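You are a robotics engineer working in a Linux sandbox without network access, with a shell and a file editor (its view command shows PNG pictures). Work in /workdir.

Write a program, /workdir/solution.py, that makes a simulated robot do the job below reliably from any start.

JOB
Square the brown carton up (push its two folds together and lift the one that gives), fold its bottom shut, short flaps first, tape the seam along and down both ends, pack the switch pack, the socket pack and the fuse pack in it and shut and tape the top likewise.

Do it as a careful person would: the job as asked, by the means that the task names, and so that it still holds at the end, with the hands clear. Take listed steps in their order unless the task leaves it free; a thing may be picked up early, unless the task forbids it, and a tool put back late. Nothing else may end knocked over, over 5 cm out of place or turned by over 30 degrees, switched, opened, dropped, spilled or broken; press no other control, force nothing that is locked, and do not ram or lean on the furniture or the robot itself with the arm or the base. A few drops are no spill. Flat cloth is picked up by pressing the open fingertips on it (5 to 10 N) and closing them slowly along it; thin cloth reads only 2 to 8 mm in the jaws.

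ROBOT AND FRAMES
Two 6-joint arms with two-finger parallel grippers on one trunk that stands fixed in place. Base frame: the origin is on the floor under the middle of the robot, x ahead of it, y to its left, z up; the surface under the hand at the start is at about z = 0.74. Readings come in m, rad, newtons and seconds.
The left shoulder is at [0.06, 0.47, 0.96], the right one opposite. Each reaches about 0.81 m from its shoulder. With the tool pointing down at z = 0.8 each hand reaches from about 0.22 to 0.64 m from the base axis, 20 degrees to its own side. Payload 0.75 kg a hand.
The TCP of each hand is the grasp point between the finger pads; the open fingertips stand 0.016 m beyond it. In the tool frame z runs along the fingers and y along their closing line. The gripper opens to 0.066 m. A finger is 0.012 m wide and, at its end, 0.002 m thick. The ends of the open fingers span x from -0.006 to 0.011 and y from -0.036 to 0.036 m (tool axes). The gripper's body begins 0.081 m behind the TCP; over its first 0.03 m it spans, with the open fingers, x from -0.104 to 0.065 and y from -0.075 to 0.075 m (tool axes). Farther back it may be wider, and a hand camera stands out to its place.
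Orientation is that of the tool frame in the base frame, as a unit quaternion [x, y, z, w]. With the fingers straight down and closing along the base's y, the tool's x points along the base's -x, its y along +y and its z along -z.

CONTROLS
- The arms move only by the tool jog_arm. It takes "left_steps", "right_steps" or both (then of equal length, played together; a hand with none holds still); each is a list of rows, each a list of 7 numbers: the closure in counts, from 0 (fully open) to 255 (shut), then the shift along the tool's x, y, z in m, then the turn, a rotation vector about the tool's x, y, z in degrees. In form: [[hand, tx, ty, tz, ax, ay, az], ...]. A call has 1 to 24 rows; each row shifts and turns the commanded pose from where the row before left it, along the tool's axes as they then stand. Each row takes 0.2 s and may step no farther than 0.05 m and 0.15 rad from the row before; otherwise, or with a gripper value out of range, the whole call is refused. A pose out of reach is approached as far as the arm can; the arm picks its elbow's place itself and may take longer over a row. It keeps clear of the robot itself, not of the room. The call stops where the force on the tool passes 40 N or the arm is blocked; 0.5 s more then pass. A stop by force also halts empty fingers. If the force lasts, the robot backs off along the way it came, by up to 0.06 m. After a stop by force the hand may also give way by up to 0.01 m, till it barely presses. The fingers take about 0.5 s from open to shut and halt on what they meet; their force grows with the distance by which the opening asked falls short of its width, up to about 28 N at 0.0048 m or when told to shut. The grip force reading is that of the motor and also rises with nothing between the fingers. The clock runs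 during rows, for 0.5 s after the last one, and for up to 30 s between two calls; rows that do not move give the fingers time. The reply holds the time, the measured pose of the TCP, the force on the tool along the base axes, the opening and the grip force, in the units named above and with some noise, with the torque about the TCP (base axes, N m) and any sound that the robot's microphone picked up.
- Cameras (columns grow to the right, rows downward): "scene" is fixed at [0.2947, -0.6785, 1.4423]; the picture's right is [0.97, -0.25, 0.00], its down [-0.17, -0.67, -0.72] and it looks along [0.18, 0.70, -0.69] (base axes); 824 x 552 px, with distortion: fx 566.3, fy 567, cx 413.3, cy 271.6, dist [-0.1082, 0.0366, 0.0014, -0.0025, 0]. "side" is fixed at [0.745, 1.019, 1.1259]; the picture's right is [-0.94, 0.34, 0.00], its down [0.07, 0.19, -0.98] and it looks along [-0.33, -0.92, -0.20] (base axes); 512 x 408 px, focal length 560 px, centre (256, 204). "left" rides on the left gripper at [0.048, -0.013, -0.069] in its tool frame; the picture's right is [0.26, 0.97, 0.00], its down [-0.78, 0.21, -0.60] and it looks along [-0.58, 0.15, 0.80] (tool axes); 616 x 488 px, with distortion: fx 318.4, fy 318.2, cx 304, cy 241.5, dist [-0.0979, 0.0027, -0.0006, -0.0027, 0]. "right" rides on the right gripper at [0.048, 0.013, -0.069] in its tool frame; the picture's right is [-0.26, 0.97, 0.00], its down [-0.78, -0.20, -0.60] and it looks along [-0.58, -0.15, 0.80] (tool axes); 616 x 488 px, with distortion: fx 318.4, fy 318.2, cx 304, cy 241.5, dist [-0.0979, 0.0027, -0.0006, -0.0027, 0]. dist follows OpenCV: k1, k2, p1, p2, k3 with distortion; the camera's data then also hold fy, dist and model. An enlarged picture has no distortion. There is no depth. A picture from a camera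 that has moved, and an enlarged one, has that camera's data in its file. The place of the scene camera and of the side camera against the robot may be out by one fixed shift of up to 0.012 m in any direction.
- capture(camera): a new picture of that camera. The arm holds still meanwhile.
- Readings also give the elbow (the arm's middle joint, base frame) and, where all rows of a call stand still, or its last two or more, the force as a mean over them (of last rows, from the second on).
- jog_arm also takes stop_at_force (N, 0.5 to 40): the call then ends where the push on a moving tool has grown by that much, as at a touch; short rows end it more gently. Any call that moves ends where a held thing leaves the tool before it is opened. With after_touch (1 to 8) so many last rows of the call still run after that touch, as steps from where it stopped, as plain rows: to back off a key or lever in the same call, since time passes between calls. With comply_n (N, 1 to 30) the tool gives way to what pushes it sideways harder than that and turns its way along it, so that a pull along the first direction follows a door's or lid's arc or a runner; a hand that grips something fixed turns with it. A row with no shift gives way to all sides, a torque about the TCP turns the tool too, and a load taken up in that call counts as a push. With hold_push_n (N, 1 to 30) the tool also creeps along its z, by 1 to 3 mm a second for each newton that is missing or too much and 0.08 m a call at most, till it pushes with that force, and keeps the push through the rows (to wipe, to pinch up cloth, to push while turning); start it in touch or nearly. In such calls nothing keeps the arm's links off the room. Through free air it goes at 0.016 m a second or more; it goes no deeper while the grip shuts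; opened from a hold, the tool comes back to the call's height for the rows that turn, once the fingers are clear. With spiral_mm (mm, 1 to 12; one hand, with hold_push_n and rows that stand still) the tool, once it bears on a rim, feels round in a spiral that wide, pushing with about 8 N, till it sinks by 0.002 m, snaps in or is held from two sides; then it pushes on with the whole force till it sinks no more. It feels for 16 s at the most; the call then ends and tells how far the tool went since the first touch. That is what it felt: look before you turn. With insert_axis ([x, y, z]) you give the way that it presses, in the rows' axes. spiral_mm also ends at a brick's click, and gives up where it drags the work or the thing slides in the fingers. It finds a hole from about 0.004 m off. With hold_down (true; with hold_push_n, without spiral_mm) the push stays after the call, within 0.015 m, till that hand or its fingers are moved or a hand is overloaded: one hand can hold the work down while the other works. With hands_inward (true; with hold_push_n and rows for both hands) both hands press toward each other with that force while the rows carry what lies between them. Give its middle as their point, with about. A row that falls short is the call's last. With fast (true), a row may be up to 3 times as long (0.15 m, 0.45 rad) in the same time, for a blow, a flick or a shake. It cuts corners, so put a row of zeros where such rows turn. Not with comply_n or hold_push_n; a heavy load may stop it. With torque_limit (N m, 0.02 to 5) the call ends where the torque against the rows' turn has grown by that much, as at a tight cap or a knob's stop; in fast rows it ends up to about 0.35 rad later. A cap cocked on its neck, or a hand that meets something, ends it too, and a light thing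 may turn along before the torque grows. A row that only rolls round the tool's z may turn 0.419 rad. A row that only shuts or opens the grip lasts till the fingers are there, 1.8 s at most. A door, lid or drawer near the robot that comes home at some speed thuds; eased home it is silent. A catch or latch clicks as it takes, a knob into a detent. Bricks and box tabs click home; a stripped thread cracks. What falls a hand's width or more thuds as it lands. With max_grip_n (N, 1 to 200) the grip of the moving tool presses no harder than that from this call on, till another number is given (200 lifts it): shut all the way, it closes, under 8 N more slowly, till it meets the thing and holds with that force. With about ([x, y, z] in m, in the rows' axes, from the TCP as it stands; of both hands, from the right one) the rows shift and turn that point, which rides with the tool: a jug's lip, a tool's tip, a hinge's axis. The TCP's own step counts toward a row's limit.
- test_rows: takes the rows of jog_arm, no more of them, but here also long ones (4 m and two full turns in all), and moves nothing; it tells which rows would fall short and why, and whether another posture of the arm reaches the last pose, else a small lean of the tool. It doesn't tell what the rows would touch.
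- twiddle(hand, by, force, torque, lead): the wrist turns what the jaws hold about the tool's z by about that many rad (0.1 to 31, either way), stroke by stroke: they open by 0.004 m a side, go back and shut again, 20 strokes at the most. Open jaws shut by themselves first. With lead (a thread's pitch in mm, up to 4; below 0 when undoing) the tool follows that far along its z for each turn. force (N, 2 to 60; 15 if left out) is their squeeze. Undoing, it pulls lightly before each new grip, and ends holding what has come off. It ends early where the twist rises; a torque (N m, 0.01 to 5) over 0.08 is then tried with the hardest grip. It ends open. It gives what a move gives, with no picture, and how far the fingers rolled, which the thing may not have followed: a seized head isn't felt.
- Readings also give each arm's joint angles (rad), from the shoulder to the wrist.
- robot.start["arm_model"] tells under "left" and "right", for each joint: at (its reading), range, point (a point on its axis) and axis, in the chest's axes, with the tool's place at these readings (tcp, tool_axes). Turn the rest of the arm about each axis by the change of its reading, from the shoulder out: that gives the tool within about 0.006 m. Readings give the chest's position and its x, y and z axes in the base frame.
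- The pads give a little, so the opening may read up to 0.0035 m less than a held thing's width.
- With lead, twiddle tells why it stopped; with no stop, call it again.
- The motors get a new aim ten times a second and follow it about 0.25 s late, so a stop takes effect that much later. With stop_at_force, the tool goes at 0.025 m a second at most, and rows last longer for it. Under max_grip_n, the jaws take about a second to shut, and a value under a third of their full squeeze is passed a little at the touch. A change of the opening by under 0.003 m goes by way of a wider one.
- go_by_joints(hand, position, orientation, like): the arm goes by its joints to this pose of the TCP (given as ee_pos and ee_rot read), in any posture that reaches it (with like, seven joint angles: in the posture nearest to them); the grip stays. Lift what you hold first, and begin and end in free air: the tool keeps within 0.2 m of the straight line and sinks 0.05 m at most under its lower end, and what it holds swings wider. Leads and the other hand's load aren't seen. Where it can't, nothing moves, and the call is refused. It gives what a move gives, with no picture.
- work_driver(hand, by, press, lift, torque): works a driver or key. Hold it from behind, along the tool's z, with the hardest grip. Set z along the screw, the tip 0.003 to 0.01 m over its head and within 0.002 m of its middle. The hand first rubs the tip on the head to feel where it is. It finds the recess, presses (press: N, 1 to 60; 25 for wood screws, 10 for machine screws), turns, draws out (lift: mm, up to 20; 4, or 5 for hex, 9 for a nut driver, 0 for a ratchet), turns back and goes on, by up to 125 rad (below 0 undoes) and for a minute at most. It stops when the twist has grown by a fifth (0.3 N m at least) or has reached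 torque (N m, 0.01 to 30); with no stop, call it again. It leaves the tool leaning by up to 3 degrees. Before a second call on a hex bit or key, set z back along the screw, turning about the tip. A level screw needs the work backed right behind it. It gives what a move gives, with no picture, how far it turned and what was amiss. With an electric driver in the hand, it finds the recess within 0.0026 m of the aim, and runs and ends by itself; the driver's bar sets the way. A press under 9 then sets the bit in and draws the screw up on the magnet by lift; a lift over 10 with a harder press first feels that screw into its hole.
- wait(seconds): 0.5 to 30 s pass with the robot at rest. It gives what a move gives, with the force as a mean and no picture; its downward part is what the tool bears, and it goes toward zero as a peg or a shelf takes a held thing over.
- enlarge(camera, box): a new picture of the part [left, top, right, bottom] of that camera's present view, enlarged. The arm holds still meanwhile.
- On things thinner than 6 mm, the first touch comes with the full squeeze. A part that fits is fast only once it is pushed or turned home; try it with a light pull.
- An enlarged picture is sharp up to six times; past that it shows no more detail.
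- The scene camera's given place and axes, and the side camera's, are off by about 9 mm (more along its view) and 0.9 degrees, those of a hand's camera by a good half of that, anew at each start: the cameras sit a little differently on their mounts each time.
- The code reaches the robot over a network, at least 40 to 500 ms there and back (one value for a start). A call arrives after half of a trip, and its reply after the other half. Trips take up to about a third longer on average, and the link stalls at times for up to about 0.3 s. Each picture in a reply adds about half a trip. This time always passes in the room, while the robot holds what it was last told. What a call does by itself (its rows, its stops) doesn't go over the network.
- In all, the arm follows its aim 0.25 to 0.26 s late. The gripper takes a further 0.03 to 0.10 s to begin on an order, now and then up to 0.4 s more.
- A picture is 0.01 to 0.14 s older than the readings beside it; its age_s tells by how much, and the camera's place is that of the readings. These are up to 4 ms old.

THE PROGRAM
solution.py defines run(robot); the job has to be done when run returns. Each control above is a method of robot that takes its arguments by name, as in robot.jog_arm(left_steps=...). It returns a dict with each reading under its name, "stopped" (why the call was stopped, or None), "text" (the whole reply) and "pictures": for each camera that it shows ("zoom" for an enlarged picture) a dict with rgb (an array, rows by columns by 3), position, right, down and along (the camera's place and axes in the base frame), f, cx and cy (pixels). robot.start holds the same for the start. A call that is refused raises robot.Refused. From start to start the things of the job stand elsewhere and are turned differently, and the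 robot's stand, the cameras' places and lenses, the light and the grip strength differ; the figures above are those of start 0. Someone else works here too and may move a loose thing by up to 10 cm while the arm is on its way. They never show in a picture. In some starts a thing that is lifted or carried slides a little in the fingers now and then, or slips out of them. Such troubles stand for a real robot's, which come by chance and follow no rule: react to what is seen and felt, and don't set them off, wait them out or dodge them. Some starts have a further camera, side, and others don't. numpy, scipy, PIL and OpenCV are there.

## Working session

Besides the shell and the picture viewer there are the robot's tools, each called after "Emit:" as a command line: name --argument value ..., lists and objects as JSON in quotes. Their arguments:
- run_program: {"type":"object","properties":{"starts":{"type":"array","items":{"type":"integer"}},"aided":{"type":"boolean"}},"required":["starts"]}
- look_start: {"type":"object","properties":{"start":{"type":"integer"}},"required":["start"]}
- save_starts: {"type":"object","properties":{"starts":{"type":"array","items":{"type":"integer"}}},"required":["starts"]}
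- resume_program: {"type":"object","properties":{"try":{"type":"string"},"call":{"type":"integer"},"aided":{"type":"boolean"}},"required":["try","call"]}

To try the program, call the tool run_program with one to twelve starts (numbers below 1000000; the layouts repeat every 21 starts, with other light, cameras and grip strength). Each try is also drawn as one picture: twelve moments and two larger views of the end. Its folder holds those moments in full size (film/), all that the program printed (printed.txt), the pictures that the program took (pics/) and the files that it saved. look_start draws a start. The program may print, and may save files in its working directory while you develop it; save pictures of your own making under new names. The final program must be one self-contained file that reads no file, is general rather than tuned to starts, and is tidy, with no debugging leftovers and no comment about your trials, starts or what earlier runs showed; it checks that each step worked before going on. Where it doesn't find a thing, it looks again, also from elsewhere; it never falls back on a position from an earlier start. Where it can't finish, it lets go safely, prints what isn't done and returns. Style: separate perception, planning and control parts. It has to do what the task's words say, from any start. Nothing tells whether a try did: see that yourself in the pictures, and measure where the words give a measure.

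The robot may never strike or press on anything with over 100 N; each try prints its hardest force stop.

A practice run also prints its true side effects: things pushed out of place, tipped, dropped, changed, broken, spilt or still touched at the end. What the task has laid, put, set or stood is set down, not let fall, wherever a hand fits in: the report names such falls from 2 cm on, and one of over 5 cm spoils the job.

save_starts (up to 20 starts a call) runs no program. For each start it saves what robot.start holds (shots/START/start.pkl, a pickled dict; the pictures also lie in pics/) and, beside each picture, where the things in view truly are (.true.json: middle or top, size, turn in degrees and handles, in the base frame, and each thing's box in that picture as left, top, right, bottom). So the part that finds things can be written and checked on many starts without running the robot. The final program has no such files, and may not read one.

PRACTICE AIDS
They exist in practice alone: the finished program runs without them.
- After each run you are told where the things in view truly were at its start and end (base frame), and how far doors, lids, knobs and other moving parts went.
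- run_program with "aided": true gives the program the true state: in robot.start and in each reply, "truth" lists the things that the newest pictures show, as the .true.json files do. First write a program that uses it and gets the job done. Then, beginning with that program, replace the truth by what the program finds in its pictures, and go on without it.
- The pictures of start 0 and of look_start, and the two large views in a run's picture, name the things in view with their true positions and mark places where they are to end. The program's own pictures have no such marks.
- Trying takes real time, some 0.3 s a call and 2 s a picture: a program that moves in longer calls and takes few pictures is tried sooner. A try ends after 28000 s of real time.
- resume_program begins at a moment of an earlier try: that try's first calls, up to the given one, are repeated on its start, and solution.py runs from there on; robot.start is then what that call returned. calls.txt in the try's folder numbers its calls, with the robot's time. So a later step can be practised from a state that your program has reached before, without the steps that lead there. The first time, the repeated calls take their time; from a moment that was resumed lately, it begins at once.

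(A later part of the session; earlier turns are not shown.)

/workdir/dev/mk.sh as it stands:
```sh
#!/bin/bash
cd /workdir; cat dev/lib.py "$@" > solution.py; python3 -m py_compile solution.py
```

```bash
cd /workdir && wc -l src/*.py && cat src/mk.sh && cat dev/go.sh && cat src/p9_job.py
```

```text
   308 src/p1_geometry.py
   190 src/p2_things.py
   136 src/p3_control.py
   268 src/p4_planning.py
   494 src/p5_moves.py
   178 src/p6_views.py
   177 src/p7_fitting.py
   252 src/p8_eyes.py
   557 src/p9_job.py
  2560 total
#!/bin/sh
# mk.sh [dev files...]: build solution.py from the parts, with optional development files appended
cd /workdir && cat src/p[1-9]_*.py "$@" > solution.py && python3 -m py_compile solution.py
#!/bin/sh
# go.sh [run K] [NAME=value ...]: build with the shim, optionally resuming at step K of a run
cd /workdir; python3 - "$@" <<'P'
import sys,base64,zlib,pickle,glob
a=[x for x in sys.argv[1:] if '=' not in x]; o=''
if a:
    d=glob.glob(f'runs/{a[0]}*')[0]; b=open(f'{d}/state{a[1]}.pkl','rb').read(); o+='RESUME=%r\n'%base64.b64encode(zlib.compress(b)); print('resume',d,'call',pickle.loads(b)['n'])
o+=''.join(x+'\n' for x in sys.argv[1:] if '=' in x)
open('/tmp/opts.py','w').write(o)
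P
src/mk.sh dev/aid.py $X /tmp/opts.py


# ======================================================================================
# The job
# ======================================================================================

CLAMPING, PRESSING, DRAGGING, HOLDING = 6, 6, 9, 12    # newtons
CREASING = 8                                     # seconds that a crease is held for it to set


def stage(plans, index, shift=0):
    """The poses of one stage for each hand."""
    return {hand: [(point + shift, tool) for point, tool in plan.stages[index]] for hand, plan in plans.items()}


def unbroken(sounds):
    """How often the tape rips off its roll before it snaps."""
    return list(itertools.takewhile(lambda sound: sound != "snap", sounds)).count("rip")


class Job:
    """The steps of the job. Each looks before it acts, checks its result and tries again if need be."""

    def __init__(self, robot):
        self.scene, self.control = Scene(), Control(robot)
        self.arms, self.planner = self.control.arms, Planner(self.control, self.scene)
        self.mover = Mover(self.control, self.planner)
        self.eyes = Eyes(self.control, self.mover, self.scene)
        self.work = WORK
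        self.way_off = None                      # by which the left hand leaves the carton, while it holds it
        self.set_down = None                     # lays down what a hand holds, if one does

    def steps(self):
        return [("look the table over", self.eyes.survey),
                ("square the carton up", self.square),
                ("stand the carton bottom up", lambda: self.turn_over(-90)),
                ("fold the bottom shut", self.fold_bottom),
                ("tape the bottom", self.tape),
                ("stand the carton on its bottom", lambda: self.turn_over(180)),
                ("open the top flaps wide", self.splay),
                *[(f"pack the {name}", lambda name=name: self.pack(name)) for name in PACK_SIZES],
                ("fold the top shut", self.fold_top),
                ("tape the top", self.tape)]

    # ---------------------------------------------------------------- shared parts

    def best(self, hand, plans, without=(), touch=(), opening=OPEN, least=-0.004):
        """The best of the plans that leave room, or None."""
        ranked = self.planner.rank(hand, plans, self.scene.boxes(without), opening, touch)
        return next((plan for plan in ranked if plan.room > least), None)

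    def both(self, make, without, touch, openings, least=-0.004):
        """The best plans for the two hands together."""
        self.control.opening.update(zip(HANDS, openings))
        boxes = self.scene.boxes(without)
        return self.planner.pair({hand: self.planner.rank(hand, make(self.arms[hand]), boxes, touch=touch)
                                  for hand in HANDS}, least)

    def beside(self, hand, plans, sweep):
        """The plan for holding the carton that best keeps clear of the other arm's postures."""
        def merit(plan):
            apart = min(self.planner.clearance(hand, plan.path, [], touch=("table",), partner=q).min() for q in sweep)
            return plan.score + 3 * min(apart / 0.03, 1)

        plans = self.planner.rank(hand, plans, self.scene.boxes(("carton upper",)), touch=("carton", *PACK_SIZES))
        if not plans:
            raise Failure(f"the {hand} hand cannot hold the carton")
        return max(plans, key=merit)

    def begin(self, plans):
        self.mover.reach_both({hand: plan.path[0] for hand, plan in plans.items()})

    def begin_alone(self, hand, plan, allowed=None):
        """Bring a hand to the start of its plan, with the other one out of the plan's way."""
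        partner = self.control.aim[other(hand)]
        if self.planner.clearance(hand, plan.path, [], touch=("table",), partner=partner).min() < 0.02:
            self.mover.park(other(hand))
        self.mover.reach(hand, plan.path[0], allowed)

    # ---------------------------------------------------------------- making room

    def slide(self, plans):
        """Press on a thing from the hands' places above it, slide it and lift off."""
        follow, down = self.mover.follow, -DRAGGING / len(plans) ** 0.5 * Z
        ways = {hand: plan.stages[2][0][0] - plan.stages[1][0][0] for hand, plan in plans.items()}
        follow(stage(plans, 1, 0.006 * Z), 0.015)
        follow(stage(plans, 1), 0.003, 2, push=dict.fromkeys(plans, down))
        follow(stage(plans, 2), 0.008, 1, push={hand: down - 0.35 * down[2] * way / max(np.linalg.norm(way), 0.02)
                                                for hand, way in ways.items()})
        follow(stage(plans, 2), push=dict.fromkeys(plans, down / 3))
        follow(stage(plans, 3), 0.008)

    def slides(self, pack, zone):
        """Ways to slide a pack to a better place, the best first: the hand, its plan and the pack there."""
        places, badness = pack_places(self.scene, pack, zone, self.work, self.arms["left"].shoulder)
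        moves = places - places[0]
        cost = badness + 0.1 * np.linalg.norm(moves[:, :2], axis=1) + np.abs(moves[:, 2]) / 9000
        cost[~moves.any(1) | (badness > max(0.7 * badness[0], badness[0] - 0.015))] = np.inf
        reached = np.array([stretch(places, self.arms[hand].shoulder) < 0.03 for hand in HANDS])
        cost = np.where(reached & reached[:, :1], cost, np.inf)
        for _ in range(40):
            side, index = np.unravel_index(cost.argmin(), cost.shape)
            if np.isinf(cost[side, index]):
                return
            plans = sliding_plans(places[0], places[index], pack.size[2] * Z, pack.size)
            plan = self.best(HANDS[side], plans, touch=(pack.name,), least=0.002)
            if plan is not None:
                yield HANDS[side], plan, Pack(pack.name, *places[index], pack.size)
            cost[side, (np.abs(places - places[index]) < (0.035, 0.035, 40)).all(1)] = np.inf

    def slide_pack(self, name, zone, suits=lambda pack: True):
        """Slide a pack to a better place, one that suits if there is any. Returns whether it could."""
        chosen = None
        for option in itertools.islice(self.slides(self.scene.packs[name], zone), 6):
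            if suits(option[2]):
                chosen = option
                break
            chosen = chosen or option
        if chosen:
            hand, plan, goal = chosen
            self.control.opening[hand] = plan.label
            self.begin_alone(hand, plan)
            self.slide({hand: plan})
            self.eyes.find_pack(goal, hand)
        return bool(chosen)

    def clear(self, zone, gather=False):
        """Slide the packs out of a zone and, if asked, into the left hand's reach."""
        slides = dict.fromkeys(self.scene.packs, 3)
        while True:
            far = {name: stretch(pack.centre, self.arms["left"].shoulder) for name, pack in self.scene.packs.items()}
            relay = [RELAY] if gather and max(far.values()) > 0.03 else []
            zones = {name: zone + (relay if far[name] < 0 else []) for name in sorted(far, key=far.get, reverse=True)}
            astray = [name for name in zones if pack_gap(self.scene.packs[name], zones[name]) < 0 or gather and far[name] > 0]
            moved = next((name for name in astray if slides[name] and self.slide_pack(name, zones[name])), None)
            if moved is None:
                return
            slides[moved] -= 1

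    def make_room(self):
        """Slide the packs and the flat carton till the hands have room at both folds."""
        for attempt in range(4):
            flat = self.scene.carton
            goal = squaring_place(self.scene, self.arms["left"].shoulder) if attempt < 3 else flat
            halfway = replace(flat, x=(flat.x + goal.x) / 2, y=(flat.y + goal.y) / 2, yaw=(flat.yaw + goal.yaw) / 2)
            self.clear(squaring_zone(goal) + [halfway.ground()] + work_zone(self.work), gather=True)
            if is_near(flat, goal, 0.005, 1):
                return
            plans = self.both(lambda arm: shoving_plans(arm, flat, goal), (), ("carton", "table"), (0.03, 0.03))
            self.begin(plans)
            self.slide(plans)
            self.eyes.find_carton(goal, [flat])

    # ---------------------------------------------------------------- squaring and turning

    def square(self):
        self.work = work_place(self.scene)
        for force, wider in ((24, 0.001), (26, 0.003), (28, 0.005), (28, -0.001), (30, 0.002), (30, 0.007), (30, -0.003)):
            if self.scene.carton.corner < 10:
                self.make_room()
            before = self.scene.carton
            force = min(force, strongest_squeeze(vec(before.x, before.y, before.yaw), self.arms["left"].shoulder))
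            opened = self.push_folds(force if before.corner < 10 else 6, wider)
            likely = [before, with_corner(before, 55)]
            carton = self.eyes.find_carton(with_corner(before, 92, SQUARING_SLIDE * (before.corner < 10)) if opened else before,
                                           likely)
            if abs(carton.corner - 90) < 9:
                return
        raise Failure("the carton does not stay square")

    def push_folds(self, force, wider):
        """Open the carton past square and hold it there. Returns whether it gave."""
        control, mover, carton = self.control, self.mover, self.scene.carton
        plans = self.both(lambda arm: squaring_plans(arm, carton), ("carton",), ("table",),
                          (SQUARING_OPENINGS["left"], SQUARING_OPENINGS["right"] + wider), -0.014)
        left_down = {"left": -4 * Z}
        down = {**left_down, "right": -4 * Z * (carton.corner < 10)}
        above, beside, touching, seated = ({hand: [plan.stages[index][k]] for hand, plan in plans.items()}
                                           for index, k in ((1, 0), (1, 1), (2, 0), (2, 1)))

        def span():
            return np.linalg.norm(control.pose("left")[0] - control.pose("right")[0])

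        self.begin(plans)
        mover.follow(above, 0.015)
        mover.follow(beside, 0.003)
        stopped = (mover.follow(touching, 0.002, squeeze=3) or mover.follow(seated, hold=2, push=down, squeeze=4)
                   or mover.follow(seated, hold=3, push=down, squeeze=force))
        flat = span()
        stopped = (stopped or mover.follow(stage(plans, 3), 0.003, push=left_down, squeeze=force)
                   or mover.follow(stage(plans, 4), 0.005, push=left_down, squeeze=min(force, 10)))
        if stopped or carton.corner < 10 and flat - span() < 0.005:
            mover.follow(above, 0.005)
            mover.follow(stage(plans, 0), 0.015)
            return False
        if not mover.follow(stage(plans, 5), 0.005, squeeze=4):
            mover.follow(stage(plans, 6), 0.006)
        mover.shift("left", 0.1 * Z - 0.04 * carton.axes[:, 0])
        for _ in range(8):
            if (control.pose("right")[0][2] < OVER_SQUARE or control.shortfall("right")[2] < -0.013
                    or mover.shift("right", -0.006 * Z, 0.003)):
                break
        control.wait(CREASING)
        mover.shift("right", 0.13 * Z + 0.06 * carton.axes[:, 0], 0.01)
        return True

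    def turn_over(self, roll):
        """Roll the carton about its length between both hands and set it down at the work place."""
        self.clear(work_zone(self.work))
        carton = self.scene.carton
        if roll == 180:
            self.work = packing_place(self.work)
            goal = replace(self.work, upper=carton.lower, lower=carton.upper)
        else:
            goal = replace(self.work, upper=carton.upper, lower=carton.lower, corner=carton.corner)
        self.carry(carton, goal, {roll, -roll} if roll == 180 else {roll})
        self.eyes.find_carton(goal)
        self.set_straight()

    def set_straight(self, suits=lambda carton: True):
        """Bring the standing carton back to the work place if it has got off it, or if its place does not suit."""
        for _ in range(2):
            carton = self.scene.carton
            goal = replace(carton, x=self.work.x, y=self.work.y, yaw=self.work.yaw)
            if is_near(carton, goal, 0.025, 8) and suits(carton):
                return
            self.carry(carton, goal, {0})
            self.eyes.find_carton(goal, [carton])

    def carry(self, carton, goal, rolls):
        options = []
        for roll in rolls:
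            try:
                options.append(self.both(lambda arm: turning_plans(arm, carton, goal, roll), ("carton",), (),
                                         (0, OPEN), -0.008))
            except Failure:
                continue
        if not options:
            raise Failure("the hands cannot turn the carton over")
        plans, follow = max(options, key=lambda both: sum(plan.score for plan in both.values())), self.mover.follow
        self.begin(plans)
        follow(stage(plans, 1))
        follow(stage(plans, 2), 0.004)
        follow(stage(plans, 2), hold=4, squeeze=CLAMPING)
        follow(stage(plans, 3), 0.02, squeeze=CLAMPING)
        follow(stage(plans, 4), 0.006, squeeze=CLAMPING)
        self.scene.carton = goal
        follow(stage(plans, 5), 0.005)
        follow(stage(plans, 6))

    # ---------------------------------------------------------------- flaps

    def push_flaps(self, plans):
        """Swing the flaps from the hands' places above them. Returns the plans that got through."""
        self.mover.follow(stage(plans, 1), 0.012)
        if self.mover.insist(stage(plans, 2)):
            return plans
        self.mover.follow({hand: plan.stages[1] + plan.stages[0] for hand, plan in plans.items()}, 0.015)
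        return {}

    def push_together(self, plans):
        self.begin(plans)
        return self.push_flaps(plans)

    def push_in_turn(self, plans):
        """The right hand holds its short flap down till the far long flap lies on it, and then folds the near one."""
        follow, carton = self.mover.follow, self.scene.carton
        hold = self.beside("right", pressing_plans(self.arms["right"], carton), plans["left"].path)
        self.begin({"left": plans["left"], "right": hold})
        follow({"right": hold.stages[1] + hold.stages[2]}, 0.008)
        follow({"right": hold.stages[3]}, push={"right": -PRESSING * Z})
        through = self.push_flaps({"left": plans["left"]})
        follow({"right": hold.stages[4]}, 0.012)
        if through:
            self.mover.shift("left", 0 * Z, hold=3, push={"left": -PRESSING * Z})
            self.scene.carton = replace(carton, upper=(90, 90, carton.upper[2], 90))
            if self.mover.try_reach("right", plans["right"].path[0]):
                self.control.settle("right")
                through |= self.push_flaps({"right": plans["right"]})
        return through

    def swing(self, long, goal, rest, hold=CREASING, in_turn=False):
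        """Swing the short or the long flaps to an angle and see where they come to rest."""
        carton, sides = self.scene.carton, (2, 3) if long else (0, 1)
        plans = self.both(lambda arm: flap_plans(arm, carton, long, goal), [f"carton upper flap {k}" for k in sides],
                          ("carton", *PACK_SIZES), (0, 0), -0.012)
        through = self.push_in_turn(plans) if in_turn else self.push_together(plans)
        if through:
            self.control.wait(hold)
            self.mover.follow(stage(through, 3), 0.015)
        upper = [rest if k in sides else max(angle, 86) if long and goal > 0 else angle
                 for k, angle in enumerate(carton.upper)]
        return self.eyes.find_carton(replace(carton, upper=tuple(upper)), [carton]).upper

    def fold_bottom(self):
        for _ in range(4):
            flaps = self.swing(False, 158, 88)
            if min(flaps[:2]) > 76 and min(self.swing(True, 94, 53, 5)[2:]) > 40:
                return
        raise Failure("the bottom flaps do not stay folded")

    def splay(self):
        for long, goal, rest, enough in ((False, -105, -60, -45), (True, -34, -18, -11)):
            for _ in range(2):
                if max(self.swing(long, goal, rest, 6)[2 * long:2 * long + 2]) < enough:
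                    break

    def fold_top(self):
        """The packs keep the short flaps from being creased, so they are held till a long one lies on them."""
        for _ in range(4):
            if min(self.scene.carton.upper[:2]) < 45:
                self.swing(False, 104, 60)
            if self.scene.carton.upper[3] < 20:
                self.tuck()
            if self.scene.carton.upper[3] >= 8 and min(self.swing(True, 94, 53, 5, in_turn=True)[2:]) > 35:
                return
        raise Failure("the top flaps do not stay folded")

    def tuck(self):
        carton, follow = self.scene.carton, self.mover.follow
        plans = self.both(lambda arm: tucking_plans(arm, carton), [f"carton upper flap {k}" for k in (0, 1, 3)],
                          ("carton", *PACK_SIZES), (0, OPEN), -0.015)
        self.begin(plans)
        follow(stage(plans, 1), 0.012)
        follow(stage(plans, 2), 0.006)
        for pose, (_, opening) in zip(plans["right"].stages[3], TUCKING):
            self.control.opening["right"] = opening
            follow({"right": [pose]}, 0.005, push={"right": -PRESSING * Z})
        self.control.wait(CREASING)
        self.control.opening["right"] = OPEN
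        follow(stage(plans, 4), 0.012)
        self.eyes.find_carton(replace(carton, upper=(84, 82, carton.upper[2], 24)), [carton])

    # ---------------------------------------------------------------- packing

    def packing_plans(self, pack):
        """The best grip for which the left hand can both pick the pack up and put it in, with its plan."""
        best, slots = None, pack_slots(self.scene, pack)
        for grip, cost in pack_grips(pack):
            pick = self.best("left", [picking_plan(pack, grip)], (pack.name,), ("table",), least=0)
            place = pick and self.placing(pack, slots, grip)
            if place and (best is None or pick.score + place.score - cost > best[0]):
                best = pick.score + place.score - cost, grip, pick
        return best and best[1:]

    def placing(self, pack, slots, grip):
        plans = [placing_plan(self.scene.carton, slot, grip) for slot in slots]
        return self.best("left", plans, (pack.name,), (*PACK_SIZES, "table", "carton lower"), pack.size[1], -0.008)

    def pack(self, name):
        for _ in range(8):
            pack = self.eyes.find_pack(self.scene.packs[name], nearer_hand(self.arms, self.scene.packs[name].centre))
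            if is_inside(self.scene.carton, pack):
                return
            found = self.packing_plans(pack)
            if found is None:
                if not self.slide_pack(name, [], self.packing_plans):
                    break
                continue
            try:
                self.put_in(pack, *found)
            except Slip:
                self.release("left")
        raise Failure(f"the {name} is not in the carton")

    def take_up(self, hand, plan, width, force):
        """Shut the hand on a thing. Returns whether it has it; if not, the hand has gone up again."""
        self.control.grip(hand, 0, max_grip_n=force)
        if abs(self.control.width(hand) - width) < 0.005:
            return True
        self.control.grip(hand, OPEN)
        self.mover.follow({hand: plan.stages[0]})
        return False

    def release(self, hand, opening=OPEN):
        self.arms[hand].held, self.arms[hand].load, self.set_down = np.zeros((0, 4)), (0.0, np.zeros(3)), None
        self.control.grip(hand, opening)

    def lay_back(self, hand, plan, index, allowed=None):
        """Put what the hand holds back where the plan's stage of that index took it."""
        if not self.mover.try_reach(hand, plan.path[-1], allowed):
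            self.begin_alone(hand, plan, allowed)
        self.control.settle(hand)
        (point, tool), = plan.stages[index]
        self.mover.follow({hand: [(point + 0.025 * Z, tool)]}, 0.015)
        self.mover.follow({hand: [(point, tool)]}, 0.005)
        self.release(hand)
        self.mover.follow({hand: plan.stages[0]}, 0.015)

    def put_in(self, pack, grip, pick):
        control, mover, scene, eyes = self.control, self.mover, self.scene, self.eyes
        control.opening["left"] = OPEN
        self.begin_alone("left", pick)
        mover.follow({"left": pick.stages[1]}, 0.008)
        if not self.take_up("left", pick, pack.size[1], 200):
            return
        self.arms["left"].held, self.set_down = grip.spheres(pack.spheres()), lambda: self.lay_back("left", pick, 1)
        del scene.packs[pack.name]
        try:
            mover.follow({"left": pick.stages[2]}, 0.01)
            control.check_hold("left", pack.size[1])
            place = self.placing(pack, pack_slots(scene, pack), grip)
            self.begin_alone("left", place)
            control.check_hold("left", pack.size[1])
            views = eyes.look(["right"], scene.carton.at(0, 0, 0.1), 0.33, 35)
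            body = [Box(pack.name, np.zeros(3), np.eye(3), np.array(pack.size) / 2)]
            grip = eyes.find_held("left", grip, body, pack.name, [*views, eyes.take("left")]) or grip
            eyes.find_carton(scene.carton, hands=["right"], views=views)
            slot = min(pack_slots(scene, pack), key=lambda own: abs(wrap(own.yaw - place.label.yaw)))
            place, pack = placing_plan(scene.carton, slot, grip), slot
            mover.follow({"left": place.stages[0] + place.stages[1]}, 0.008)
            mover.follow({"left": place.stages[2]}, 0.004)
        finally:
            scene.packs[pack.name] = pack
        self.release("left", pack.size[1] + 0.007)
        mover.follow({"left": place.stages[3]}, 0.012)

    # ---------------------------------------------------------------- taping

    def tape(self):
        """Run strips till one is whole, and leave the gun where it was taken from."""
        self.set_straight(lambda carton: self.taping(replace(carton, yaw=carton.yaw - 2)))
        home, taped, tracks = None, False, list(TRACKS)
        for _ in range(8):
            gun = self.eyes.find_gun()
            if (taped or not tracks) and is_near(gun, home, 0.03, 18):
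                break
            plan = self.grasp_gun()
            home = home or self.scene.gun
            try:
                self.lift_gun(plan, home)
                while tracks and not taped:
                    taped = self.lay_tape(tracks[0])
                    tracks.pop(0)
                self.set_down()
            except Slip:
                self.release("right")
                self.scene.gun = home
        carton = self.eyes.find_carton(self.scene.carton, [replace(self.scene.carton, upper=(87, 87, 52, 52))])
        if not taped or min(carton.upper[2:]) < 70:
            raise Failure("the tape does not run over the whole seam")
        self.scene.carton = replace(carton, upper=SHUT_FLAPS)

    def taping(self, carton):
        return self.best("right", [taping_plan(carton, GUN_GRIP)], ("carton", "gun", *PACK_SIZES), ("table",),
                         HANDLE_WIDTH, -0.02)

    def gun_level(self, path):
        """Whether the gun never hangs with its upper side down on the path, which it would slip from."""
        return (self.arms["right"].pose(path)[1] @ GUN_SLANT.T)[:, 2, 2].min() > -0.25

    def grasp_gun(self):
        for _ in range(4):
            plan = self.best("right", gun_plans(self.scene.gun), ("gun handle",), ("table",), least=-0.012)
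            if plan is None:
                break
            self.control.opening["right"] = OPEN
            self.begin_alone("right", plan)
            self.mover.follow({"right": plan.stages[1]})
            self.mover.follow({"right": plan.stages[2]}, 0.008)
            if self.take_up("right", plan, HANDLE_WIDTH, 200):
                return plan
            self.eyes.find_gun()
        raise Failure("the tape gun cannot be picked up")

    def lift_gun(self, plan, home):
        def put_back():
            self.lay_back("right", back, 2, self.gun_level)
            self.scene.gun = home

        arm = self.arms["right"]
        back = self.best("right", gun_plans(home), ("gun",), ("table",), least=-0.012) or plan
        arm.held, arm.load = GUN_GRIP.spheres(GUN_SPHERES), (GUN_MASS, GUN_GRIP.in_tool(GUN_BALANCE))
        self.scene.gun, self.set_down = None, put_back
        self.mover.follow({"right": plan.stages[3]}, 0.012)
        self.control.check_hold("right", HANDLE_WIDTH)

    def hold_carton(self, astride, gun_plan):
        """The left hand presses on the shut flaps, clear of the gun's way."""
        self.control.opening["left"] = OPEN if astride else 0
        sweep = self.planner.along({"right": [pose for poses in gun_plan.stages for pose in poses]}, 0.02)["right"]
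        plan = self.beside("left", holding_plans(self.arms["left"], self.scene.carton, astride), sweep)
        self.mover.reach("left", plan.path[0])
        self.mover.follow({"left": plan.stages[1]}, 0.012)
        self.mover.follow({"left": plan.stages[1]}, hold=3, push={"left": -HOLDING * Z})
        self.way_off = plan.stages[2]

    def let_go_of_carton(self):
        if self.way_off:
            self.mover.follow({"left": self.way_off}, 0.01)
            self.mover.park("left")
        self.way_off = None

    def lay_tape(self, track):
        """Bring the gun to the seam, see how it sits and run a strip. Returns whether all of the strip took."""
        scene, eyes, views = self.scene, self.eyes, []
        plan = self.taping(scene.carton)
        if plan is None:
            raise Failure("the gun cannot reach the seam")
        self.begin_alone("right", plan, self.gun_level)
        self.control.check_hold("right", HANDLE_WIDTH)
        for slope, bearing in ((25, 178), (45, 210)):
            views += eyes.look(["left"], scene.carton.at(0.12, 0, SHUT + 0.07), 0.36, slope,
                               side=heading(scene.carton.yaw + bearing))
        grip = eyes.find_held("right", GUN_GRIP, GUN_PARTS, "gun", views) or GUN_GRIP
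        roller = Roller(self.mover, eyes.find_carton(scene.carton, hands=["left"], views=views), grip, track)
        self.hold_carton(True, taping_plan(scene.carton, grip, ("up", "held")))
        try:
            return self.run_strip(roller)
        except Snag:
            roller.lift_off()
            return False
        finally:
            self.let_go_of_carton()

    def run_strip(self, roller):
        """Up one end, along the seam and down the other end. Returns whether the tape ran all the way in one piece."""
        roller.roll(TAPING["beside"], step=0.015)
        if unbroken(roller.roll(TAPING["up"], X)[::-1]) < END_RIPS:
            raise Snag("the tape does not take")
        top = roller.climb(TAPING["over"]) + roller.roll(TAPING["on"] + TAPING["held"], Z)
        if top.count("rip") < 2:
            raise Snag("the tape does not take")
        self.scene.carton = replace(self.scene.carton, upper=SHUT_FLAPS)
        self.let_go_of_carton()
        top += roller.roll(TAPING["along"], Z) + roller.roll(TAPING["last"])
        self.hold_carton(False, taping_plan(roller.carton, roller.grip, ("round", "down", "cut")))
        top += roller.roll(TAPING["round"])
        last = roller.descend(TAPING["down"])
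        roller.roll(TAPING["cut"], step=0.006)
        return "snap" not in top and unbroken(last) >= END_RIPS - 1

    # ---------------------------------------------------------------- ending

    def withdraw(self):
        """Lay down what is held and take both hands clear."""
        try:
            if self.set_down is not None:
                self.set_down()
        finally:
            for hand in HANDS:
                self.mover.park(hand)


def run(robot):
    job = Job(robot)
    steps = job.steps()
    try:
        while steps:
            steps[0][1]()
            steps.pop(0)
    except (Failure, robot.Refused) as trouble:
        print(f"Stopped: {trouble}. Not done: {'; '.join(name for name, _ in steps)}.")
    try:
        job.withdraw()
    except (Failure, robot.Refused) as trouble:
        print(f"The hands could not be cleared: {trouble}.")
```

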